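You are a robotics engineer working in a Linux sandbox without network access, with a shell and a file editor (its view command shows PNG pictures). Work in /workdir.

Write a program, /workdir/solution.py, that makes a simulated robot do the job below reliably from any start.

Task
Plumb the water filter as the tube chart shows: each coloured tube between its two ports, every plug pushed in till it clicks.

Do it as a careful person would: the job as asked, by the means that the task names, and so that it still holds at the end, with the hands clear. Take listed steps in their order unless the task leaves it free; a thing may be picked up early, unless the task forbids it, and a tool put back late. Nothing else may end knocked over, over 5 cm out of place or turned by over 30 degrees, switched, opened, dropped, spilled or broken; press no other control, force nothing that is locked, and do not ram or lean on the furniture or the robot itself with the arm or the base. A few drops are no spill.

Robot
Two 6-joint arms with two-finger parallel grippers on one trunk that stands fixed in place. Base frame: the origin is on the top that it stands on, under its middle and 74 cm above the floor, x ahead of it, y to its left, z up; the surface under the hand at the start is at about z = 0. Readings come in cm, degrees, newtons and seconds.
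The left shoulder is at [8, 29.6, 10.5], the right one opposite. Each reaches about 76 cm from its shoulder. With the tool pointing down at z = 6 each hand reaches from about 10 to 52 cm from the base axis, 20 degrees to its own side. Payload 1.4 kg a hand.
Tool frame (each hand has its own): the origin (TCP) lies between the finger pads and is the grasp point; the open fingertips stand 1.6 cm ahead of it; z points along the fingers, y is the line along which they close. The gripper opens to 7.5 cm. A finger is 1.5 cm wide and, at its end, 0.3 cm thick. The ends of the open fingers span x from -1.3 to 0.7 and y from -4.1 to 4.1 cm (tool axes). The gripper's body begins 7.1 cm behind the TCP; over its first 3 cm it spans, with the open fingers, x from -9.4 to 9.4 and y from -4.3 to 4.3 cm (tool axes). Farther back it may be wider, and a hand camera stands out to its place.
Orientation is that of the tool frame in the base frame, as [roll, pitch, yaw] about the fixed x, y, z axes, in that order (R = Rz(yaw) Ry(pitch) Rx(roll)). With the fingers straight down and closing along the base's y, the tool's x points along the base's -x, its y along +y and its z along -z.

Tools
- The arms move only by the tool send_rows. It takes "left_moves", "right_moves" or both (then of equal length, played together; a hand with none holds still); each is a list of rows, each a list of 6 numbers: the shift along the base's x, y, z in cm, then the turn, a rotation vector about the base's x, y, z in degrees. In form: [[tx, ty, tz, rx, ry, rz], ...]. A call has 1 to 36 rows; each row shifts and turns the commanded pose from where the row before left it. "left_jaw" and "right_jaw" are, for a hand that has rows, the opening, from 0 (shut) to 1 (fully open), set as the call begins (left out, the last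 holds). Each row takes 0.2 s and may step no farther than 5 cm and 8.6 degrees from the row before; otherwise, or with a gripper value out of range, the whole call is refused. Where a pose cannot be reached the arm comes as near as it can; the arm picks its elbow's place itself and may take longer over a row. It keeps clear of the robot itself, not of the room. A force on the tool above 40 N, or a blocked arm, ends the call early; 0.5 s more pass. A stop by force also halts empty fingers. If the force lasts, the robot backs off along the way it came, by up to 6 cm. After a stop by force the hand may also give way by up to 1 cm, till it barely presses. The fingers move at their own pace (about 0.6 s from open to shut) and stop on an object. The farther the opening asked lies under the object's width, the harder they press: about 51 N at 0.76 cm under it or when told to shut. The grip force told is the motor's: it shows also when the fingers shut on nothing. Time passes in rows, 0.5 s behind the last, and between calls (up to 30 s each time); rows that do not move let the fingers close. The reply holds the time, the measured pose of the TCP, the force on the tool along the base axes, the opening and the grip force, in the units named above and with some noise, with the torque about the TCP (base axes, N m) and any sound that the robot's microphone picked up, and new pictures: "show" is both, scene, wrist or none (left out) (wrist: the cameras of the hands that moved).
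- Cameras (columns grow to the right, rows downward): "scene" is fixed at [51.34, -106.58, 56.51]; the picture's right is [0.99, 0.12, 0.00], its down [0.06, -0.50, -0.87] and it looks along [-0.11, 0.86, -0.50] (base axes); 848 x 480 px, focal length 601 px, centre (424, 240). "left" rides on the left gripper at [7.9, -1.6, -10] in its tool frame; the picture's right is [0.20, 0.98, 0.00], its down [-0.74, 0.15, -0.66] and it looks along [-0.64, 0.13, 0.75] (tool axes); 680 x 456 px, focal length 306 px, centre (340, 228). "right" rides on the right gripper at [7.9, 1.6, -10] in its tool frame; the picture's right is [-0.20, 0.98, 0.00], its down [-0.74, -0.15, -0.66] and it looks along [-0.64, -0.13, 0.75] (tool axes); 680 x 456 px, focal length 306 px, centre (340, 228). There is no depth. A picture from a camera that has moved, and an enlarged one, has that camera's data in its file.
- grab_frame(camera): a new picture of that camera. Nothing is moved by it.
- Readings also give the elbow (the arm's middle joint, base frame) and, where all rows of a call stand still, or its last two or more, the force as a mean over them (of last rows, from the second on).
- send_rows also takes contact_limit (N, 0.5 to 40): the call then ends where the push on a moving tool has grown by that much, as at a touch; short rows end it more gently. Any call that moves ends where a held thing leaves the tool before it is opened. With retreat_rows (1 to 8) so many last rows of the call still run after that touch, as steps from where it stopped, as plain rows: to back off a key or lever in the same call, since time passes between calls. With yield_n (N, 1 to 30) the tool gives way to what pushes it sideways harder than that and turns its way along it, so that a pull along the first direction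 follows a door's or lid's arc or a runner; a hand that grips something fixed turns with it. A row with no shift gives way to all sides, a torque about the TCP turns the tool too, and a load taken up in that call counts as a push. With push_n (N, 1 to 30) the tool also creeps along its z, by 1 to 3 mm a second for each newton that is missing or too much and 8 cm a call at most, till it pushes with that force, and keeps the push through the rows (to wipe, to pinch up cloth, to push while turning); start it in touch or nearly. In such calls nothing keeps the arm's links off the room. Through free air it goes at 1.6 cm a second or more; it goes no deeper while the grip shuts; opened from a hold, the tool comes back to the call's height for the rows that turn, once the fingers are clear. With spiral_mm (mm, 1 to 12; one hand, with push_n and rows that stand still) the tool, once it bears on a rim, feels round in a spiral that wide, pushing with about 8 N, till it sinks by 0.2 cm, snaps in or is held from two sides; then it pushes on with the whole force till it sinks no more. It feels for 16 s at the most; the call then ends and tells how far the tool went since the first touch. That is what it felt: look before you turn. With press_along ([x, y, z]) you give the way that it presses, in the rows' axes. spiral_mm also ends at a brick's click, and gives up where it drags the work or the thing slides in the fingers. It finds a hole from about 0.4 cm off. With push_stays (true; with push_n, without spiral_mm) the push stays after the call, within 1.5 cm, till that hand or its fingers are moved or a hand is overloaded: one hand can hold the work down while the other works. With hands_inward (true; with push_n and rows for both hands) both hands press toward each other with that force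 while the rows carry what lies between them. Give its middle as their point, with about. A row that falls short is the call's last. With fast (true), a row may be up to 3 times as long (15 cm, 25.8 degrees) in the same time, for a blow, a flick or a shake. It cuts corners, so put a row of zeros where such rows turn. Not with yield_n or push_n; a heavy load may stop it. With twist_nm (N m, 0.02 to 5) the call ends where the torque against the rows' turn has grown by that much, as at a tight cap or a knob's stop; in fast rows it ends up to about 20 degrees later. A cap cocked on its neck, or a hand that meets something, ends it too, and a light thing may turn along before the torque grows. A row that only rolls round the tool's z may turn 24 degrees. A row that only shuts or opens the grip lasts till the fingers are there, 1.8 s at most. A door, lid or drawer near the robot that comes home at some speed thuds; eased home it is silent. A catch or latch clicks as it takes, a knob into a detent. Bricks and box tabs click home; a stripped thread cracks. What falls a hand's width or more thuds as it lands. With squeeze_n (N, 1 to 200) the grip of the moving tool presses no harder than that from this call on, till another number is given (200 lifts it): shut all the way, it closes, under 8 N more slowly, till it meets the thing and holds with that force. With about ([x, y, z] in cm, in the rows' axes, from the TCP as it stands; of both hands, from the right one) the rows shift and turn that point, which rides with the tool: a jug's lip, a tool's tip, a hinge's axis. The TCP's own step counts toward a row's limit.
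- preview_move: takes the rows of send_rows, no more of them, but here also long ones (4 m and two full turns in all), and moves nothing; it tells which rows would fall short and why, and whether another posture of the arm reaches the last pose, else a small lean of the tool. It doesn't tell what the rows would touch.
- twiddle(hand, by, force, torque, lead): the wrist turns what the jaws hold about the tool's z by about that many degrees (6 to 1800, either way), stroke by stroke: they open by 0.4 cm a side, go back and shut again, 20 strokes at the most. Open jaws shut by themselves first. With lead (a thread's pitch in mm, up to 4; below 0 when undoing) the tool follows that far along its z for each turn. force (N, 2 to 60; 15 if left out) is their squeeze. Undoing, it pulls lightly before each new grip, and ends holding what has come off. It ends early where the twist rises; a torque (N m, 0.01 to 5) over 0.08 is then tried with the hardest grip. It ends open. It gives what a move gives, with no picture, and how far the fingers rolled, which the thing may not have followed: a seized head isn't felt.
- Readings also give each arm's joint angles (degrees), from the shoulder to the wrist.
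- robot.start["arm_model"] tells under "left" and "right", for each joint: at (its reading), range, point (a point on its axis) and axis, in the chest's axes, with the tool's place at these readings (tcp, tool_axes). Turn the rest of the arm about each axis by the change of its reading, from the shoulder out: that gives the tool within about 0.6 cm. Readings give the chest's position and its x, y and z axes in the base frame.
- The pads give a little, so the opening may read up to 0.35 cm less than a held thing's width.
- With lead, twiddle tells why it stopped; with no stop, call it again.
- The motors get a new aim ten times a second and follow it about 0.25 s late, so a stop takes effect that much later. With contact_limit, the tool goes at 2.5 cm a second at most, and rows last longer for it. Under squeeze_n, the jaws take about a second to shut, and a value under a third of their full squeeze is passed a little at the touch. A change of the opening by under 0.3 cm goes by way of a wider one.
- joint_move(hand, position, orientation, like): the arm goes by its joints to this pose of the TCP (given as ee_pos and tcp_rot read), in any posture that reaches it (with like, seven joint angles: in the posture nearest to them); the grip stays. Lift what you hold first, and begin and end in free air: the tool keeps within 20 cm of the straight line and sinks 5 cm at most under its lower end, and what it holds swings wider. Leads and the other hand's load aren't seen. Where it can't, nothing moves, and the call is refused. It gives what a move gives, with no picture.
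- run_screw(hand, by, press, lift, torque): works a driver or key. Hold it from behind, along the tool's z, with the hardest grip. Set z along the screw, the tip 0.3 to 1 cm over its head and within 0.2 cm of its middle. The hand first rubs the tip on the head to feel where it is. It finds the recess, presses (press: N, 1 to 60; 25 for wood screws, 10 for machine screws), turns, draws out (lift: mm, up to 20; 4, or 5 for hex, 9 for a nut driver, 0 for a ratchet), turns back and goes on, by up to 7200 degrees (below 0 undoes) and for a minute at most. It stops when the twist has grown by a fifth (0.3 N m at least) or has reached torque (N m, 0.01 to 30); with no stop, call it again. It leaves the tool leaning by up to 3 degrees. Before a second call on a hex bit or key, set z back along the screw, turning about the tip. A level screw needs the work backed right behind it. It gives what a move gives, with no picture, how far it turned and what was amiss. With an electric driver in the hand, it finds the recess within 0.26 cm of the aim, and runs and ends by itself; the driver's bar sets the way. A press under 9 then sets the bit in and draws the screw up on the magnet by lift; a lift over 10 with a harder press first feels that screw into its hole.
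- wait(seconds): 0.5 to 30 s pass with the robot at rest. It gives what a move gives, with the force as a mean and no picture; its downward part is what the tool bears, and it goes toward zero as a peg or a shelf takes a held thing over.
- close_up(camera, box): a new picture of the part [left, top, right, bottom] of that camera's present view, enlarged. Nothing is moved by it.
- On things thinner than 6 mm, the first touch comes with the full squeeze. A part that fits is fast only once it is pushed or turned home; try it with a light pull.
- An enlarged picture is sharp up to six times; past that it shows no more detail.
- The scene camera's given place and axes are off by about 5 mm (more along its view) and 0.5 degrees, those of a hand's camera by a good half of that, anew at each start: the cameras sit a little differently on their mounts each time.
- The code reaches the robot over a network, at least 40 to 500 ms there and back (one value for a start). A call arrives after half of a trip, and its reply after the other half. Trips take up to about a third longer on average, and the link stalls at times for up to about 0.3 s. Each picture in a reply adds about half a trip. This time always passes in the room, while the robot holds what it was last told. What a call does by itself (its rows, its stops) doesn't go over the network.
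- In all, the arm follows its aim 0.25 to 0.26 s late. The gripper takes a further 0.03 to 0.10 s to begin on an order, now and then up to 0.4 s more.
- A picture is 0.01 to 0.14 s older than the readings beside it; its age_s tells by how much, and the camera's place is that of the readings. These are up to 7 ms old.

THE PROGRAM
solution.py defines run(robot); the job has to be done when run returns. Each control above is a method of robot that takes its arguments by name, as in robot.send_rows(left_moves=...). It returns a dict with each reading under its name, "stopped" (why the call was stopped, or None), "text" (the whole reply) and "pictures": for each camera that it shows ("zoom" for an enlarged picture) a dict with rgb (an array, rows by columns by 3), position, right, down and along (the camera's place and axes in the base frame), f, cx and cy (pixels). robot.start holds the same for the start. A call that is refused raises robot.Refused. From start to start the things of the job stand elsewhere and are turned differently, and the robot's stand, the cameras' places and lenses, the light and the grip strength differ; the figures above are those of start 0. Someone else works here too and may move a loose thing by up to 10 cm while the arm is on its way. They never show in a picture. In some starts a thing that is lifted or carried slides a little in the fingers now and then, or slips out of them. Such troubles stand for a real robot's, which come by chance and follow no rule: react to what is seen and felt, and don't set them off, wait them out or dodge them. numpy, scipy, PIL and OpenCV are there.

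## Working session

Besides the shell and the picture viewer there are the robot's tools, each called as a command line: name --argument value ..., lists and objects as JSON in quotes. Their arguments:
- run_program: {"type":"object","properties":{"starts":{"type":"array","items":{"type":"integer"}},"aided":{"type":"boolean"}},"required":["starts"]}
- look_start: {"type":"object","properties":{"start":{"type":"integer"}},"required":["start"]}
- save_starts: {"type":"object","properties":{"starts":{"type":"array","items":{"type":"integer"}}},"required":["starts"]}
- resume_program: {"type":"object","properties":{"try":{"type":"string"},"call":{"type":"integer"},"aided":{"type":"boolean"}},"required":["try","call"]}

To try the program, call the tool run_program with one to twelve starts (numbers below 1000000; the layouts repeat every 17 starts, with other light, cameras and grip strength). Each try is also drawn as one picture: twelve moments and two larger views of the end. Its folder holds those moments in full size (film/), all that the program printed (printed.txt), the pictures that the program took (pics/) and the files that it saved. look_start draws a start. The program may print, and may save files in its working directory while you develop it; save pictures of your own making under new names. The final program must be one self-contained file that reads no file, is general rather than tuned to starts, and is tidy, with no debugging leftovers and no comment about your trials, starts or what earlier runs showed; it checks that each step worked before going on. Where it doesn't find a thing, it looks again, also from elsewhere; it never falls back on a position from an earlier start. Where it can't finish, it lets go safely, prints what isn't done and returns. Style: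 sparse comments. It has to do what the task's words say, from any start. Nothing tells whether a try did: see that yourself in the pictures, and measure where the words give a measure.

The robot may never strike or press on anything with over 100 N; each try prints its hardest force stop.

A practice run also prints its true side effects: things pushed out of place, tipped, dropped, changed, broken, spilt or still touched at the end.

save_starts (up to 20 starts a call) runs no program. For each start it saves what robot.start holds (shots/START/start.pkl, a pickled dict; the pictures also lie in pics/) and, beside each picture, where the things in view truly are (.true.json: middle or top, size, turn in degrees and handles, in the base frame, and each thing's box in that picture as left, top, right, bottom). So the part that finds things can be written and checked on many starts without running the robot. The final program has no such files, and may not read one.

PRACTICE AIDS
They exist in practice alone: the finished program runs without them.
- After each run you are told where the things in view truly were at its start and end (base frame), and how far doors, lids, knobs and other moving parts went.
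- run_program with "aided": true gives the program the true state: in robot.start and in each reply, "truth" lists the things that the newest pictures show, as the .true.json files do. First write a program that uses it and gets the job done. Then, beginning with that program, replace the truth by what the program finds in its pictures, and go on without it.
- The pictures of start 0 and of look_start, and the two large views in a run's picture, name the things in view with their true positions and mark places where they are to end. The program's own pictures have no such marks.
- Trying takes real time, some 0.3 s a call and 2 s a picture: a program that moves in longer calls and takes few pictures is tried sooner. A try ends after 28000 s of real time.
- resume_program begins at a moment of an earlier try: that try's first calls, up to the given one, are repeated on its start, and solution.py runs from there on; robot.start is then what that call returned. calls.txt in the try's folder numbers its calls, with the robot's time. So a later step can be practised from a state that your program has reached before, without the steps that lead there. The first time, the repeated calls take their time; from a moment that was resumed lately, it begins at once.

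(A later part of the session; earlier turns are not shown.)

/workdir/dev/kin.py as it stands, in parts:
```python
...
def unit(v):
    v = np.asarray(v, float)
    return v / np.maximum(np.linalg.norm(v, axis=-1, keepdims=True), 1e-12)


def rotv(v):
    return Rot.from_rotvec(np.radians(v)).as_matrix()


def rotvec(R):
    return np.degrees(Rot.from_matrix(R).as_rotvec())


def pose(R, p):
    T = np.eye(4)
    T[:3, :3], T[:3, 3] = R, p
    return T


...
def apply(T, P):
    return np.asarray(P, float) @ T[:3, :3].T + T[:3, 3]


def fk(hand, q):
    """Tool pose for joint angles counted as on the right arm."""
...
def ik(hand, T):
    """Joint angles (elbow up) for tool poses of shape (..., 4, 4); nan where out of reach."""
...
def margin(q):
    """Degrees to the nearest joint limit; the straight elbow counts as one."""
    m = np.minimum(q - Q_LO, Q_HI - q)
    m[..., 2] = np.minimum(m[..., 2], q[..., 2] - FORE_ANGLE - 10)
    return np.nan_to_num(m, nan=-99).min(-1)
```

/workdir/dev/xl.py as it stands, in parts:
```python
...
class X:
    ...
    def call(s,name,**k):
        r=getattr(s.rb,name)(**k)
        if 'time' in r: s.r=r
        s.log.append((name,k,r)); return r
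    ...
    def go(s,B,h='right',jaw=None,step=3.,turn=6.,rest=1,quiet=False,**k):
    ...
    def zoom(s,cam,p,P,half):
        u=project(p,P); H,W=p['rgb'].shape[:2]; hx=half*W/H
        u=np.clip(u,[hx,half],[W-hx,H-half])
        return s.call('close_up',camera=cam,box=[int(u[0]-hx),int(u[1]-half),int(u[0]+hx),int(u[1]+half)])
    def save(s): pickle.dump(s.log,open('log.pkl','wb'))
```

```bash
cd /workdir/dev; cat >> xl.py <<'EOF'
def tool_for(a,az_or_y,theta):
    """plug axis a, closing axis y, theta = angle of a from tool z toward tool x"""
    y=unit(az_or_y); a=unit(a)
    z=rotv(-theta*y)@a
    return np.stack([np.cross(y,z),y,z],1)
def pick_R(a,alpha):
    # alpha>0: camera side down, tip points to -x ; theta=-(90-alpha)
    a=unit(a); z=np.sin(np.radians(alpha))*a+np.cos(np.radians(alpha))*np.array([0,0,-1.])
    x=-np.cos(np.radians(alpha))*a+np.sin(np.radians(alpha))*np.array([0,0,-1.])
    return np.stack([x,np.cross(z,x),z],1)
def put_R(az,theta):
    h=np.array([np.cos(np.radians(az)),np.sin(np.radians(az)),0]); d=np.array([0,0,-1.]); t=np.radians(-theta)
    z=np.cos(t)*d+np.sin(t)*h; x=-np.sin(t)*d+np.cos(t)*h
    return np.stack([x,np.cross(z,x),z],1)
PORTS=dict(FEED=(-5.4,17.7),SO=(-8.6,11.1),CO=(-8.6,4.2),PO=(-8.6,-2.8),WASTE=(-8.6,-8.9),PURE=(-8.6,-12.8),TAP=(-3.6,-17.5),DRAIN=(8.6,-17.5),MI=(8.3,-10.7),PI=(8.3,-2.8),CI=(8.3,4.2),SI=(8.3,11.1))
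EOF
cat > m2.py <<'EOF'
from xl import *
import json
def arcs(ok,az):
    s='';
    return ''.join('#' if o else '.' for o in ok)
print('pick: min margin for alpha 45,30,0,-30 (right | left), also flipped (tip toward camera)')
for s in [0,1,3,6,8,11,12,13,15]:
    T={}
    for c in ['scene','left','right']:
        for t in json.load(open(f'../shots/{s}/pics/000_{c}.true.json'))['things']:
            if 'plug' in t['name']: T[(t['name'][:3],tuple(t['centre']))]=t
    done=set()
    for k in sorted(T):
        if k[0] in done: continue
        done.add(k[0])
        t=T[k]; c=np.array(t['centre']); a=np.array([np.cos(np.radians(t['yaw']+90)),np.sin(np.radians(t['yaw']+90)),0])
        if a[1]*(-25-c[1])<0: a=-a
        out=[]
        for h in ['right','left']:
            out.append([int(margin(ik(h,pose(pick_R(a,al),c+[0,0,.9])))) for al in (45,30,0)]+[int(margin(ik(h,pose(pick_R(-a,al),c+[0,0,.9])))) for al in (0,-30)])
        print(s,k[0],c[:2],int(np.degrees(np.arctan2(a[1],a[0]))),out)
EOF
python3 m2.py
```

```text
pick: min margin for alpha 45,30,0,-30 (right | left), also flipped (tip toward camera)
0 bla [ 60.6 -33.7] 151 [[-99, -99, -34, -99, -99], [-99, -99, -99, -99, -99]]
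0 blu [12.5 -4. ] -37 [[-19, -6, 14, 37, 21], [42, 53, 30, -14, -5]]
0 gre [  2.1 -10.4] -31 [[-36, -26, -3, 37, 19], [40, 42, 24, 8, 18]]
0 ora [20.6  8.3] -66 [[-35, -25, -12, 22, -99], [16, 30, 36, -50, -46]]
0 red [ 50.1 -45.1] 131 [[-99, -99, -28, 4, -99], [-99, -99, -99, -99, -99]]
0 yel [ 40.8 -48.8] 132 [[-99, -46, -39, 23, -99], [-99, -99, -99, -99, -99]]
1 blu [33.7  4. ] -104 [[-99, -41, -34, 14, -99], [45, 47, 28, 4, 15]]
1 gre [25.   0.6] -95 [[-46, -40, -31, 28, -12], [40, 53, 30, -19, -11]]
1 ora [48.7 -1.1] -91 [[-99, -99, -2, -99, -99], [47, 29, -99, -2, 2]]
1 red [ 36.1 -56.1] 80 [[-22, -12, 2, 25, -3], [-99, -99, -99, -99, -99]]
1 yel [ 12.7 -45.7] 92 [[-51, -47, -33, 37, 17], [-99, -99, -99, -99, -99]]
3 blu [19.8  4.5] -43 [[-14, -2, 13, 29, 10], [22, 36, 34, -40, -34]]
3 gre [ 9.6 -3.8] -64 [[-43, -36, -22, 36, 9], [32, 47, 30, -39, -35]]
3 ora [26.4 15.6] -75 [[-99, -99, -19, -99, -99], [23, 32, 37, -14, 0]]
3 red [ 57.7 -36.6] 129 [[-99, -99, -14, -99, -99], [-99, -99, -99, -99, -99]]
3 yel [ 48.7 -45.5] 123 [[-99, -99, -21, 11, -99], [-99, -99, -99, -99, -99]]
6 blu [20.  -0.7] -29 [[1, 13, 31, 34, 27], [37, 49, 31, -21, -14]]
6 gre [ 4.9 -7. ] -102 [[-54, -51, -43, 37, 11], [37, 53, 26, -50, -48]]
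6 ora [27.2 10.1] -32 [[2, 12, 20, 19, 9], [21, 36, 34, -48, -45]]
6 red [ 57.8 -36.9] 117 [[-99, -99, -2, -99, -99], [-99, -99, -99, -99, -99]]
6 yel [ 49.5 -43.2] 132 [[-99, -99, -27, 10, -99], [-99, -99, -99, -99, -99]]
8 blu [34.9  2.4] -122 [[-99, -55, -52, 14, -99], [25, 32, 27, 23, 33]]
8 gre [ 14.1 -14.5] -79 [[-42, -34, -12, 37, 19], [56, 63, 8, -61, -61]]
8 ora [44.4 -1.9] -107 [[-99, -99, -21, -1, -99], [36, 26, -99, 10, 17]]
8 red [ 34.9 -59.2] 112 [[-99, -44, -36, 20, -99], [-99, -99, -99, -99, -99]]
8 yel [ 16.8 -51.5] 71 [[-36, -27, -7, 37, 15], [-99, -99, -99, -99, -99]]
11 bla [ 62.4 -30.4] 153 [[-99, -99, -99, -99, -99], [-99, -99, -99, -99, -99]]
11 blu [13.8  4.4] -57 [[-33, -25, -10, 30, 0], [18, 32, 36, -42, -36]]
11 gre [ 7.4 -6.2] -75 [[-52, -48, -39, 37, 10], [35, 51, 27, -47, -45]]
11 ora [29.1 12.1] -69 [[-99, -99, -7, 1, -99], [26, 39, 35, -25, -16]]
11 red [ 55.7 -41.4] 151 [[-99, -99, -44, -99, -99], [-99, -99, -99, -99, -99]]
11 yel [ 32.1 -51.3] 172 [[-43, -37, -26, 31, -3], [-99, -99, -99, -99, -99]]
12 bla [ 51.  -52.4] 33 [[46, 32, -99, 1, 8], [-99, -99, -99, -99, -99]]
12 blu [32.5 -2.9] -74 [[-21, -11, 4, 28, 2], [52, 63, 18, -36, -34]]
12 gre [19.3 -2.1] -86 [[-45, -39, -27, 33, 1], [33, 49, 29, -40, -37]]
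12 ora [46.3  1.9] -78 [[-99, -99, 6, -99, -99], [54, 46, -99, -15, -11]]
12 red [ 35.1 -52.9] 101 [[-36, -29, -16, 27, -8], [-99, -99, -99, -99, -99]]
12 yel [ 17.7 -44. ] 77 [[-34, -23, 2, 37, 21], [-99, -99, -99, -99, -99]]
13 blu [14.4  4.5] -53 [[-30, -20, -5, 30, 1], [18, 32, 36, -39, -32]]
13 gre [  5.9 -13.1] -26 [[-29, -15, 15, 34, 25], [45, 40, 20, 6, 15]]
13 ora [23.5 10.7] -55 [[-99, -12, 1, 17, -99], [15, 30, 36, -53, -50]]
13 red [ 54.7 -34.6] 142 [[-99, -99, -26, -99, -99], [-99, -99, -99, -99, -99]]
13 yel [ 36.9 -41.6] 177 [[-52, -48, -41, 31, -5], [-99, -99, -99, -99, -99]]
15 blu [36.6 -2.3] -61 [[-4, 6, 20, 25, 9], [55, 63, 11, -45, -44]]
15 gre [19.7 -1.9] -79 [[-40, -33, -19, 33, 3], [32, 48, 29, -48, -45]]
15 ora [50.4  0.5] -105 [[-99, -99, -19, -99, -99], [17, 0, -99, -99, 17]]
15 red [ 33.5 -58.3] 98 [[-39, -32, -21, 24, -99], [-99, -99, -99, -99, -99]]
15 yel [ 15.5 -42. ] 67 [[-31, -17, 15, 31, 25], [-99, -99, -99, -99, -99]]
```

```bash
cd /workdir; cat > solution.py <<'EOF'
import sys; sys.path.insert(0,'/workdir/dev')
from xl import *
def run(robot):
    x=X(robot); sc=robot.start['pictures']['scene']
    c=np.array([22.3,-54.9,0.8]); yaw=-173-90
    a=np.array([np.cos(np.radians(yaw)),np.sin(np.radians(yaw)),0])
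    R=pick_R(-a,0)
    g=c+a*0.0
    x.go(pose(R,g+[0,0,7]),jaw=0.45); x.go(pose(R,g+[0,0,4]),show='wrist')
    x.go(pose(R,g+[0,0,1.2]),step=1,show='wrist')
    x.zoom('scene',sc,g+[0,0,2],50)
    r=x.go(x.T(),jaw=0,rest=4,show='wrist')
    def tr(r):
        for t in r['truth']:
            if 'yellow' in t['name']: print('   ',t)
    for z in (4,8,12):
        r=x.go(pose(R,g+[0,0,z]),step=1.5)
        tr(x.zoom('scene',sc,g+[0,-4,5],100))
    # tilt outward so that the tip points down
    for al,z in ((25,16),(50,20),(70,24),(70,32),(70,40)):
        r=x.go(pose(pick_R(-a,al),g+[0,-6,z]),step=1.5,show='wrist')
        tr(x.zoom('scene',sc,g+[0,-6,z/2+3],150))
    x.save()
EOF
cat > dev/mont.py <<'EOF'
import sys,glob
from PIL import Image, ImageDraw
def mont(files,out='/workdir/pics/a.png',cols=3,w=560):
    ims=[Image.open(f).convert('RGB') for f in files]
    h=max(int(i.height*w/i.width) for i in ims)
    rows=(len(ims)+cols-1)//cols
    W=Image.new('RGB',(w*cols,h*rows))
    for k,(i,f) in enumerate(zip(ims,files)):
        i=i.resize((w,int(i.height*w/i.width)),Image.LANCZOS); ImageDraw.Draw(i).text((3,3),f.split('/')[-1],fill=(255,0,255))
        W.paste(i,((k%cols)*w,(k//cols)*h))
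    W.save(out)
if __name__=='__main__':
    cols,w=int(sys.argv[1]),int(sys.argv[2]); mont(sys.argv[3:],cols=cols,w=w)
EOF
```

```text
(no output)
```

run_program --starts '[16]' --aided true

```text
start 16: the program ran to its end; ended at 22 s after 21 calls; force stops 0; side effects: yellow tube b is still touched; picture: runs/005_start16/film.png
truly, at the start (base frame, cm): red tube middle [34.3, -63.3, 0.4]; red tube plug middle [35.6, -54.0, 0.8], turned -20.0 degrees; red tube plug middle [40.3, -56.2, 0.8], turned 152.0 degrees; orange tube middle [46.9, 10.8, 0.4]; orange tube plug middle [46.3, 0.8, 0.8], turned -179.0 degrees; orange tube plug middle [51.4, 1.8, 0.8], turned 22.0 degrees; yellow tube middle [21.7, -65.0, 0.4]; yellow tube plug middle [17.2, -55.9, 0.8], turned 16.0 degrees; yellow tube plug middle [22.3, -54.9, 0.8], turned -173.0 degrees; green tube middle [27.0, 13.0, 0.4]; green tube plug middle [23.5, 3.4, 0.8], turned 169.0 degrees; blue tube middle [40.7, 7.2, 0.5]; blue tube plug middle [42.3, 0.1, 0.8], turned -4.0 degrees; black tube middle [50.4, -66.2, 0.4]; black tube plug middle [45.7, -57.1, 0.8], turned 17.0 degrees; black tube plug middle [50.8, -55.9, 0.8], turned -172.0 degrees
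truly, at the end (base frame, cm): red tube middle [34.3, -63.3, 0.4]; red tube plug middle [35.6, -54.0, 0.8], turned -20.0 degrees; red tube plug middle [40.3, -56.2, 0.8], turned 152.0 degrees; orange tube middle [46.9, 10.8, 0.4]; orange tube plug middle [46.3, 0.8, 0.8], turned -179.0 degrees; orange tube plug middle [51.4, 1.8, 0.8], turned 22.0 degrees; yellow tube middle [19.8, -67.1, 47.9]; yellow tube plug middle [18.9, -65.9, 37.3], turned -75.0 degrees; yellow tube plug middle [22.5, -61.8, 40.6], turned -83.0 degrees; green tube middle [27.0, 13.0, 0.4]; blue tube middle [40.7, 7.2, 0.5]; blue tube plug middle [37.1, 0.8, 0.8], turned 168.0 degrees; blue tube plug middle [42.3, 0.1, 0.8], turned -4.0 degrees; black tube middle [50.4, -66.2, 0.4]; black tube plug middle [45.7, -57.1, 0.8], turned 17.0 degrees; black tube plug middle [50.8, -55.9, 0.8], turned -172.0 degrees
ellow tube plug', 'centre': [19.1, -68.8, 5.0], 'size': [1.5, 1.4, 4.6], 'yaw': -52.0, 'tilt': 25, 'foot_top_z': [2.5, 7.5]}
    {'name': 'yellow tube plug', 'centre': [22.8, -61.2, 15.8], 'size': [1.5, 1.4, 4.6], 'yaw': -84.0, 'tilt': 66, 'foot_top_z': [14.2, 17.5]}
go [ 22.3 -60.9  20.8] err [-0.18 -0.03  0.02] [-0.62  0.12 -0.43] F [0.4, -1.8, -0.1] w 1.32 None []
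    {'name': 'yellow tube', 'centre': [20.3, -70.2, 24.9], 'corners': [[22.5, -63.1, 21.8], [17.7, -74.0, 28.0], [20.7, -74.0, 30.2], [22.5, -63.1, 21.8]], 'top_z': 30.2}
    {'name': 'yellow tube plug', 'centre': [19.1, -67.7, 14.2], 'size': [1.5, 1.4, 4.6], 'yaw': -68.0, 'tilt': 19, 'foot_top_z': [11.7, 16.7]}
    {'name': 'yellow tube plug', 'centre': [22.3, -61.7, 20.1], 'size': [1.5, 1.4, 4.6], 'yaw': -85.0, 'tilt': 40, 'foot_top_z': [17.8, 22.4]}
go [ 22.3 -60.9  24.8] err [ 0.02 -0.18 -0.05] [0.3  0.04 0.2 ] F [0.9, -0.5, 0.2] w 1.32 None []
    {'name': 'yellow tube', 'centre': [19.9, -67.2, 31.6], 'corners': [[22.7, -62.6, 26.3], [16.7, -69.4, 34.8], [17.5, -69.8, 37.0], [23.1, -65.5, 31.8]], 'top_z': 37.9}
    {'name': 'yellow tube plug', 'centre': [19.1, -65.7, 21.0], 'size': [1.5, 1.4, 4.6], 'yaw': -76.0, 'tilt': 13, 'foot_top_z': [18.6, 23.5]}
    {'name': 'yellow tube plug', 'centre': [22.5, -61.9, 24.3], 'size': [1.5, 1.4, 4.6], 'yaw': -84.0, 'tilt': 21, 'foot_top_z': [21.8, 26.7]}
go [ 22.3 -60.9  32.8] err [ 0.    0.07 -0.05] [-0.29 -0.14  0.18] F [-0.8, 0.3, -1.7] w 1.32 None []
    {'name': 'yellow tube', 'centre': [19.9, -67.0, 39.7], 'corners': [[22.8, -62.4, 34.4], [16.7, -69.2, 42.9], [17.5, -69.6, 45.1], [23.1, -65.2, 39.8]], 'top_z': 46.0}
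    {'name': 'yellow tube plug', 'centre': [19.0, -65.9, 29.0], 'size': [1.5, 1.4, 4.6], 'yaw': -75.0, 'tilt': 12, 'foot_top_z': [26.6, 31.5]}
    {'name': 'yellow tube plug', 'centre': [22.6, -61.7, 32.3], 'size': [1.5, 1.4, 4.6], 'yaw': -83.0, 'tilt': 20, 'foot_top_z': [29.9, 34.8]}
go [ 22.3 -60.9  40.8] err [-0.05  0.1   0.13] [-0.28 -0.17  0.08] F [-0.7, 1.6, -1.7] w 1.32 None []
    {'name': 'yellow tube', 'centre': [19.8, -67.1, 47.9], 'corners': [[22.7, -62.5, 42.6], [16.6, -69.3, 51.1], [17.4, -69.7, 53.3], [23.0, -65.3, 48.1]], 'top_z': 54.2}
    {'name': 'yellow tube plug', 'centre': [18.9, -66.0, 37.2], 'size': [1.5, 1.4, 4.6], 'yaw': -75.0, 'tilt': 12, 'foot_top_z': [34.8, 39.7]}
    {'name': 'yellow tube plug', 'centre': [22.5, -61.8, 40.6], 'size': [1.5, 1.4, 4.6], 'yaw': -83.0, 'tilt': 20, 'foot_top_z': [38.1, 43.0]}
```

```bash
cd /workdir/runs; cd $(ls -d * | tail -1); pwd; cut -c1-220 printed.txt; python3 /workdir/dev/mont.py 3 560 pics/*zoom.png
```

```text
/workdir/runs/005_start16
go [ 22.3 -54.9   7.8] err [-0.13 -0.17 -0.04] [-0.14  0.29  0.2 ] F [1.4, -2.7, 0.8] w 3.4 None []
go [ 22.3 -54.9   4.8] err [ 0.11 -0.11  0.48] [-0.46 -0.36 -0.2 ] F [0.0, -0.5, -0.6] w 3.4 None []
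go [ 22.3 -54.9   2. ] err [-0.02  0.17 -0.07] [ 0.02 -0.2  -0.1 ] F [-0.9, 0.2, 4.0] w 3.4 None []
go [ 22.28 -54.73   1.93] err [ 0.09 -0.01 -0.02] [ 0.12 -0.19 -0.  ] F [-0.1, -0.1, 1.2] w 1.32 None []
go [ 22.3 -54.9   4.8] err [-0.05  0.22 -0.73] [ 0.97  0.32 -0.1 ] F [-1.1, 0.4, -0.6] w 1.32 None []
    {'name': 'yellow tube', 'centre': [21.7, -65.0, 1.1], 'corners': [[23.0, -57.0, 2.8], [17.5, -58.1, 0.7], [21.1, -71.3, 0.4], [24.7, -70.4, 1.0]], 'top_z': 2.8}
    {'name': 'yellow tube plug', 'centre': [17.1, -55.9, 0.7], 'size': [1.5, 1.4, 4.6], 'yaw': 11.0, 'tilt': 90, 'foot_top_z': [-0.1, 1.6]}
    {'name': 'yellow tube plug', 'centre': [22.7, -54.9, 2.8], 'size': [1.5, 1.4, 4.6], 'yaw': 143.0, 'tilt': 91, 'foot_top_z': [2.0, 3.6]}
go [ 22.3 -54.9   8.8] err [ 0.01  0.   -0.04] [0.3  0.04 0.2 ] F [-0.7, 2.3, -1.4] w 1.32 None []
    {'name': 'yellow tube', 'centre': [21.5, -65.1, 4.7], 'corners': [[23.1, -57.3, 7.5], [17.5, -58.1, 1.5], [20.6, -71.2, 4.2], [24.1, -70.7, 5.3]], 'top_z': 7.5}
    {'name': 'yellow tube plug', 'centre': [17.1, -56.0, 0.9], 'size': [1.5, 1.4, 4.6], 'yaw': -27.0, 'tilt': 76, 'foot_top_z': [-0.6, 2.4]}
    {'name': 'yellow tube plug', 'centre': [22.8, -55.1, 7.5], 'size': [1.5, 1.4, 4.6], 'yaw': 177.0, 'tilt': 90, 'foot_top_z': [6.8, 8.3]}
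go [ 22.3 -54.9  12.8] err [-0.03 -0.07  0.12] [-0.21  0.07  0.1 ] F [0.8, -1.3, -0.1] w 1.32 None []
    {'name': 'yellow tube', 'centre': [21.8, -65.6, 8.3], 'corners': [[23.0, -57.4, 11.7], [17.9, -59.8, 2.5], [21.1, -71.7, 8.5], [24.4, -70.9, 10.0]], 'top_z': 11.7}
    {'name': 'yellow tube plug', 'centre': [17.6, -57.9, 1.4], 'size': [1.5, 1.4, 4.6], 'yaw': -38.0, 'tilt': 59, 'foot_top_z': [-0.6, 3.4]}
    {'name': 'yellow tube plug', 'centre': [22.6, -55.3, 11.7], 'size': [1.5, 1.4, 4.6], 'yaw': -164.0, 'tilt': 90, 'foot_top_z': [11.0, 12.5]}
go [ 22.3 -60.9  16.8] err [0.14 0.21 0.1 ] [ 0.61 -0.02  0.04] F [0.2, -0.1, 0.3] w 1.32 None []
    {'name': 'yellow tube', 'centre': [21.8, -72.2, 15.9], 'corners': [[23.1, -63.2, 16.7], [23.1, -63.2, 16.7], [20.1, -77.2, 17.6], [23.2, -77.0, 19.8]], 'top_z': 19.8}
    {'name': 'yellow tube plug', 'centre': [19.1, -68.8, 5.0], 'size': [1.5, 1.4, 4.6], 'yaw': -52.0, 'tilt': 25, 'foot_top_z': [2.5, 7.5]}
    {'name': 'yellow tube plug', 'centre': [22.8, -61.2, 15.8], 'size': [1.5, 1.4, 4.6], 'yaw': -84.0, 'tilt': 66, 'foot_top_z': [14.2, 17.5]}
go [ 22.3 -60.9  20.8] err [-0.18 -0.03  0.02] [-0.62  0.12 -0.43] F [0.4, -1.8, -0.1] w 1.32 None []
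    {'name': 'yellow tube', 'centre': [20.3, -70.2, 24.9], 'corners': [[22.5, -63.1, 21.8], [17.7, -74.0, 28.0], [20.7, -74.0, 30.2], [22.5, -63.1, 21.8]], 'top_z': 30.2}
    {'name': 'yellow tube plug', 'centre': [19.1, -67.7, 14.2], 'size': [1.5, 1.4, 4.6], 'yaw': -68.0, 'tilt': 19, 'foot_top_z': [11.7, 16.7]}
    {'name': 'yellow tube plug', 'centre': [22.3, -61.7, 20.1], 'size': [1.5, 1.4, 4.6], 'yaw': -85.0, 'tilt': 40, 'foot_top_z': [17.8, 22.4]}
go [ 22.3 -60.9  24.8] err [ 0.02 -0.18 -0.05] [0.3  0.04 0.2 ] F [0.9, -0.5, 0.2] w 1.32 None []
    {'name': 'yellow tube', 'centre': [19.9, -67.2, 31.6], 'corners': [[22.7, -62.6, 26.3], [16.7, -69.4, 34.8], [17.5, -69.8, 37.0], [23.1, -65.5, 31.8]], 'top_z': 37.9}
    {'name': 'yellow tube plug', 'centre': [19.1, -65.7, 21.0], 'size': [1.5, 1.4, 4.6], 'yaw': -76.0, 'tilt': 13, 'foot_top_z': [18.6, 23.5]}
    {'name': 'yellow tube plug', 'centre': [22.5, -61.9, 24.3], 'size': [1.5, 1.4, 4.6], 'yaw': -84.0, 'tilt': 21, 'foot_top_z': [21.8, 26.7]}
go [ 22.3 -60.9  32.8] err [ 0.    0.07 -0.05] [-0.29 -0.14  0.18] F [-0.8, 0.3, -1.7] w 1.32 None []
    {'name': 'yellow tube', 'centre': [19.9, -67.0, 39.7], 'corners': [[22.8, -62.4, 34.4], [16.7, -69.2, 42.9], [17.5, -69.6, 45.1], [23.1, -65.2, 39.8]], 'top_z': 46.0}
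    {'name': 'yellow tube plug', 'centre': [19.0, -65.9, 29.0], 'size': [1.5, 1.4, 4.6], 'yaw': -75.0, 'tilt': 12, 'foot_top_z': [26.6, 31.5]}
    {'name': 'yellow tube plug', 'centre': [22.6, -61.7, 32.3], 'size': [1.5, 1.4, 4.6], 'yaw': -83.0, 'tilt': 20, 'foot_top_z': [29.9, 34.8]}
go [ 22.3 -60.9  40.8] err [-0.05  0.1   0.13] [-0.28 -0.17  0.08] F [-0.7, 1.6, -1.7] w 1.32 None []
    {'name': 'yellow tube', 'centre': [19.8, -67.1, 47.9], 'corners': [[22.7, -62.5, 42.6], [16.6, -69.3, 51.1], [17.4, -69.7, 53.3], [23.0, -65.3, 48.1]], 'top_z': 54.2}
    {'name': 'yellow tube plug', 'centre': [18.9, -66.0, 37.2], 'size': [1.5, 1.4, 4.6], 'yaw': -75.0, 'tilt': 12, 'foot_top_z': [34.8, 39.7]}
    {'name': 'yellow tube plug', 'centre': [22.5, -61.8, 40.6], 'size': [1.5, 1.4, 4.6], 'yaw': -83.0, 'tilt': 20, 'foot_top_z': [38.1, 43.0]}
```

View /workdir/pics/a.png

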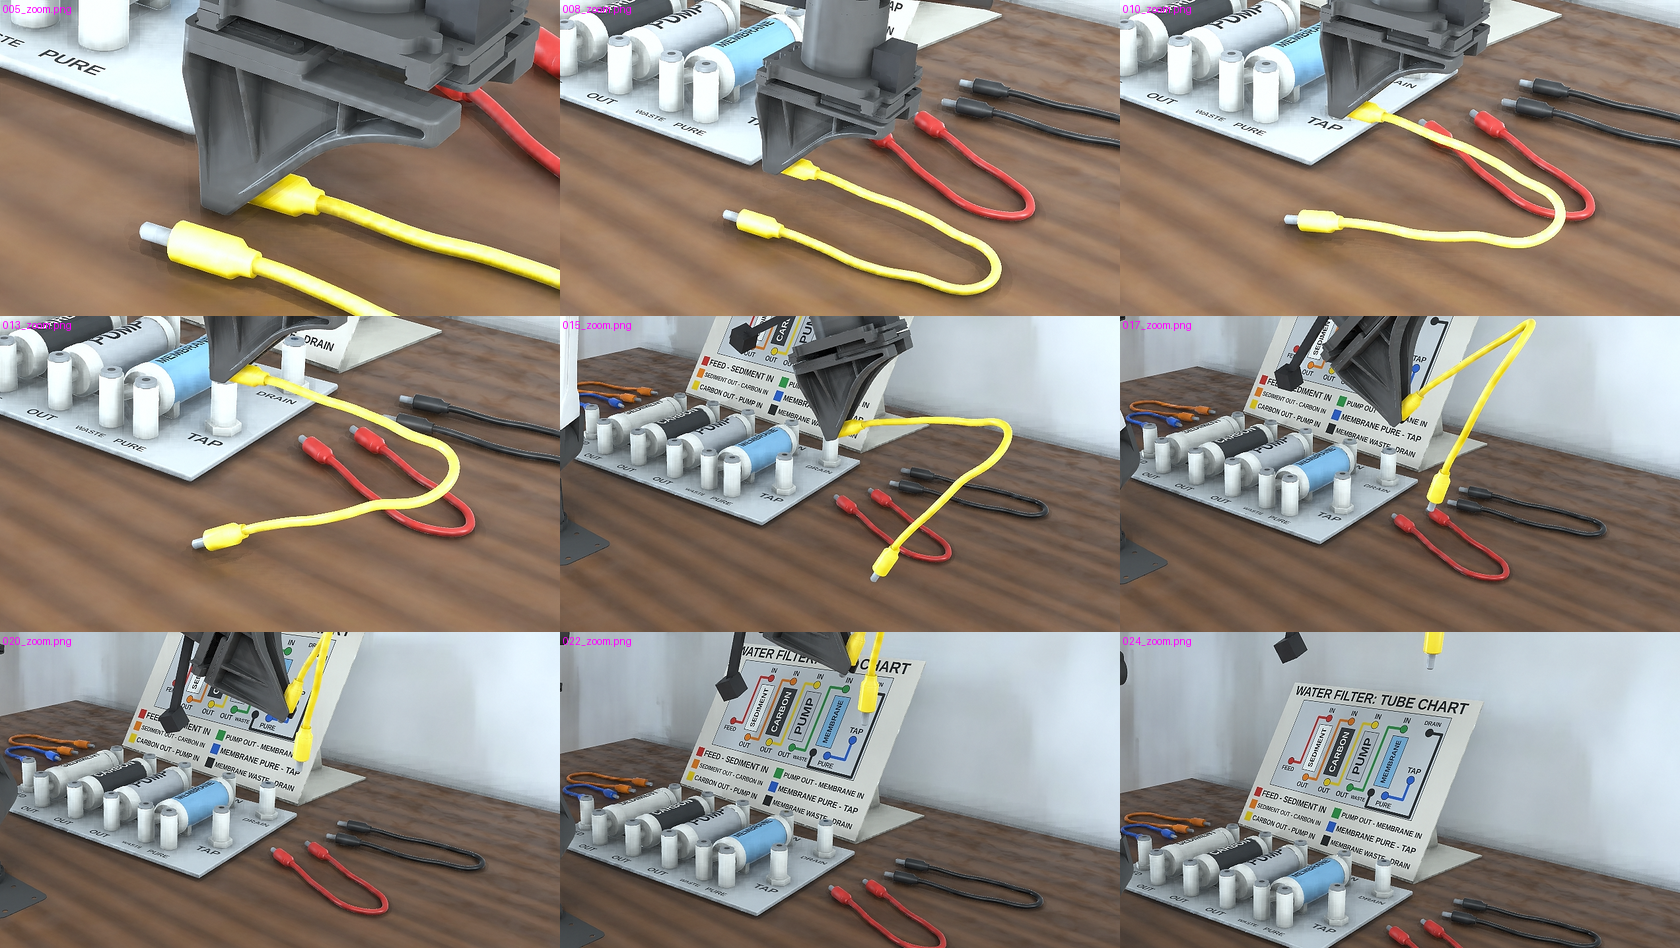

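```bash
cd /workdir
cat >> dev/xl.py <<'EOF'
CAM_T={'right':pose(np.array([[-0.2030,0.9792,0],[-0.7387,-0.1532,-0.6564],[-0.6427,-0.1333,0.7544]]).T,[7.9,1.6,-10])}
def jrows(h,A,B,step=3.5,turn=7.):
    qa,qb=ik(h,A),ik(h,B)
    Ts=[fk(h,qa+(qb-qa)*t) for t in np.linspace(0,1,21)]
    L=max(max(np.linalg.norm(b[:3,3]-a[:3,3])/step,np.linalg.norm(rotvec(b[:3,:3]@a[:3,:3].T))/turn) for a,b in zip(Ts,Ts[1:]))
    n=max(1,int(np.ceil(20*L)))
    Ts=[fk(h,qa+(qb-qa)*t) for t in np.linspace(0,1,n+1)]
    return [list(map(float,np.r_[b[:3,3]-a[:3,3],rotvec(b[:3,:3]@a[:3,:3].T)])) for a,b in zip(Ts,Ts[1:])],Ts
def jgo(s,B,h='right',jaw=None,rest=2,**k):
    rows=jrows(h,s.T(h),B)[0]+[[0.]*6]*rest
    while rows:
        kk=dict(k) if len(rows)<=36 else {a:b for a,b in k.items() if a!='show'}
        if jaw is not None: kk[h+'_jaw']=jaw
        r=s.call('send_rows',**{h+'_moves':rows[:36]},**kk); rows=rows[36:]
        if r['stopped']: break
    T=s.T(h)
    print('jgo',B[:3,3],'err',T[:3,3]-B[:3,3],rotvec(T[:3,:3]@B[:3,:3].T),'F',r[h+'_wrist_force'],r['stopped'],[l for l in r['text'].split('\n') if not l.startswith(('left_','right_','chest','time','right joints','left joints'))])
    return r
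X.jgo=jgo
GP=np.array([[.7,0,1.6],[-1.3,0,1.6],[-9.2,3,-4.8],[-9.2,-3,-4.8],[10.3,1.6,-11],[8.6,1.6,-9.3],[-13.6,0,-13]])
EOF
cat > solution.py <<'EOF'
import sys,time; sys.path.insert(0,'/workdir/dev')
from xl import *
def run(robot):
    x=X(robot); rng=np.random.default_rng(1); t0=time.time()
    x.jgo(pose(pick_R([.4,-.9,0],30),[18,-55,22]),jaw=0.2)
    n=0
    while n<30:
        q=np.array([rng.uniform(-50,50),rng.uniform(-35,35),rng.uniform(60,150),rng.uniform(-20,84),rng.uniform(45,135),rng.uniform(-110,110)])
        T=fk('right',q); C=T@CAM_T['right']; P=apply(T,GP)
        if P[:,2].min()<11 or P[:,0].max()>47 or C[2,3]>36 or C[2,2]>-0.65: continue
        d=C[:3,:3]@[0,-.25,1]; hit=C[:3,3]+d*(6-C[2,3])/d[2]
        if abs(hit[0]-37)>9 or abs(hit[1]+29)>12: continue
        Ps=np.array([apply(t,GP) for t in jrows('right',x.T(),T)[1]])
        if Ps[...,2].min()<10 or Ps[...,0].max()>48: continue
        x.jgo(T,show='wrist'); n+=1
    print('real',time.time()-t0)
    x.save()
EOF
```

```text
(no output)
```

run_program --starts '[12]'

```text
start 12: the program ran to its end; ended at 130 s after 31 calls; force stops 0; side effects: none; picture: runs/006_start12/film.png
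truly, at the start (base frame, cm): red tube middle [38.8, -61.3, 0.4]; red tube plug middle [35.1, -52.9, 0.8], turned 11.0 degrees; red tube plug middle [39.4, -52.2, 0.8], turned -171.0 degrees; orange tube middle [44.9, 11.9, 0.4]; orange tube plug middle [46.3, 1.9, 0.8], turned -168.0 degrees; orange tube plug middle [51.1, 3.9, 0.8], turned 34.0 degrees; yellow tube middle [13.8, -53.3, 0.4]; yellow tube plug middle [17.7, -44.0, 0.8], turned 168.0 degrees; green tube middle [20.3, 8.1, 0.4]; green tube plug middle [19.3, -2.1, 0.8], turned -176.0 degrees; green tube plug middle [24.5, -1.3, 0.8], turned 15.0 degrees; blue tube middle [32.7, 4.4, 0.5]; blue tube plug middle [32.5, -2.9, 0.8], turned -164.0 degrees; blue tube plug middle [37.4, -1.1, 0.8], turned 24.0 degrees; black tube middle [50.6, -62.3, 0.6]; black tube plug middle [51.0, -52.4, 0.8], turned -57.0 degrees
truly, at the end (base frame, cm): red tube middle [38.8, -61.3, 0.4]; red tube plug middle [35.1, -52.9, 0.8], turned 11.0 degrees; red tube plug middle [39.4, -52.2, 0.8], turned -171.0 degrees; orange tube middle [44.9, 11.9, 0.4]; orange tube plug middle [46.3, 1.9, 0.8], turned -168.0 degrees; orange tube plug middle [51.1, 3.9, 0.8], turned 34.0 degrees; yellow tube middle [13.8, -53.3, 0.4]; green tube middle [20.3, 8.1, 0.4]; green tube plug middle [19.3, -2.1, 0.8], turned -176.0 degrees; green tube plug middle [24.5, -1.3, 0.8], turned 15.0 degrees; blue tube middle [32.7, 4.4, 0.5]; blue tube plug middle [32.5, -2.9, 0.8], turned -164.0 degrees; blue tube plug middle [37.4, -1.1, 0.8], turned 24.0 degrees; black tube middle [50.6, -62.3, 0.6]; water filter unit middle [37.1, -28.1, 3.0], turned -92.0 degrees; tube chart middle [64.2, -35.6, 13.3], turned -91.0 degrees
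[2.4, -0.3, 1.1] None []
jgo [ 30.76 -36.47  24.25] err [-0.3   0.11 -0.29] [-0.96  0.09  0.64] F [1.2, 0.5, -0.9] None []
jgo [ 33.74 -35.71  22.24] err [ 0.02 -0.19 -0.02] [ 0.86  0.14 -0.63] F [-1.5, 0.4, -0.7] None []
jgo [ 27.98 -27.75  20.81] err [0.06 0.   0.33] [ 0.19 -0.23  0.53] F [-0.2, -0.5, 0.5] None []
jgo [ 38.29 -35.03  19.64] err [-0.1   0.1  -0.15] [-0.38  0.35 -0.65] F [0.3, 1.2, -0.2] None []
jgo [ 31.21 -26.96  13.79] err [ 0.18 -0.14 -0.07] [-0.79 -0.39  0.07] F [0.6, -1.3, 1.0] None []
jgo [ 35.8  -29.09  13.97] err [-0.43  0.11  0.05] [ 0.88 -0.27  0.09] F [-0.6, -0.2, -0.5] None []
jgo [ 29.04 -34.31  14.22] err [ 0.31  0.12 -0.05] [-0.1   0.05 -0.  ] F [-1.0, 1.2, 0.1] None []
jgo [ 35.97 -29.53  19.65] err [-0.03 -0.38 -0.01] [ 0.19 -0.47  0.13] F [-1.3, 0.0, -0.8] None []
jgo [ 34.57 -30.03  20.48] err [ 0.13  0.23 -0.16] [ 0.56 -0.25 -0.44] F [0.2, -1.2, -0.1] None []
jgo [ 28.16 -24.11  15.43] err [-0.08 -0.04  0.25] [-0.52  0.55  0.94] F [0.4, 0.5, 0.1] None []
jgo [ 33.81 -22.73  19.74] err [-0.18  0.11 -0.28] [ 0.59  0.49 -0.21] F [0.2, 0.8, -0.5] None []
jgo [ 31.96 -33.23  19.  ] err [ 0.16 -0.08  0.08] [ 0.75  0.14 -0.33] F [-1.7, 0.1, 0.3] None []
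jgo [ 30.23 -32.59  15.21] err [ 0.03 -0.04  0.25] [-0.42  0.32  0.69] F [1.4, -0.7, 0.0] None []
jgo [ 36.66 -29.51  15.5 ] err [-0.1   0.05 -0.12] [ 0.57 -0.24 -0.54] F [-1.3, -1.0, -0.6] None []
jgo [ 30.8  -15.11  18.44] err [ 0.36 -0.28 -0.21] [-0.35  0.58  0.42] F [1.5, -0.7, 0.3] None []
jgo [ 35.44 -43.05  15.91] err [-0.18  0.04  0.08] [-0.29  0.57 -0.15] F [-1.0, 0.6, -0.6] None []
jgo [ 39.58 -32.14  13.43] err [-0.04  0.09  0.  ] [-0.63  0.24  0.04] F [0.2, 0.1, 0.4] None []
jgo [ 32.91 -23.14  19.07] err [0.15 0.13 0.2 ] [ 0.74 -0.27 -0.2 ] F [2.2, -0.3, -0.2] None []
jgo [ 28.8  -36.53  14.89] err [-0.02  0.2  -0.03] [ 0.07 -0.52 -0.04] F [-0.1, 0.7, 0.0] None []
jgo [ 34.39 -38.52  13.09] err [-0.11 -0.07 -0.09] [ 0.01 -0.09  1.06] F [-1.7, 0.9, -0.5] None []
jgo [ 26.31 -30.76  14.86] err [ 0.07 -0.13  0.03] [ 0.4   0.44 -0.31] F [0.6, -1.3, 0.8] None []
jgo [ 30.23 -37.63  16.94] err [-0.1  -0.04 -0.1 ] [ 0.12 -0.49  0.15] F [-0.2, 1.0, 0.2] None []
jgo [ 33.78 -26.65  19.32] err [-0.06  0.07  0.16] [ 0.74  0.08 -0.46] F [0.3, 0.0, -0.6] None []
jgo [ 37.55 -43.72  15.97] err [0.14 0.01 0.09] [-0.32 -0.45  0.9 ] F [-0.1, 1.6, 0.3] None []
jgo [ 35.33 -30.78  18.68] err [-0.08 -0.03 -0.28] [ 0.7   0.68 -0.76] F [-0.2, -0.8, 0.9] None []
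real 153.04270958900452
```

```bash
cd /workdir/runs; cd $(ls -d * | tail -1); pwd; python3 /workdir/dev/mont.py 6 280 $(ls pics/*right.png | tail -30)
```

```text
/workdir/runs/006_start12
```

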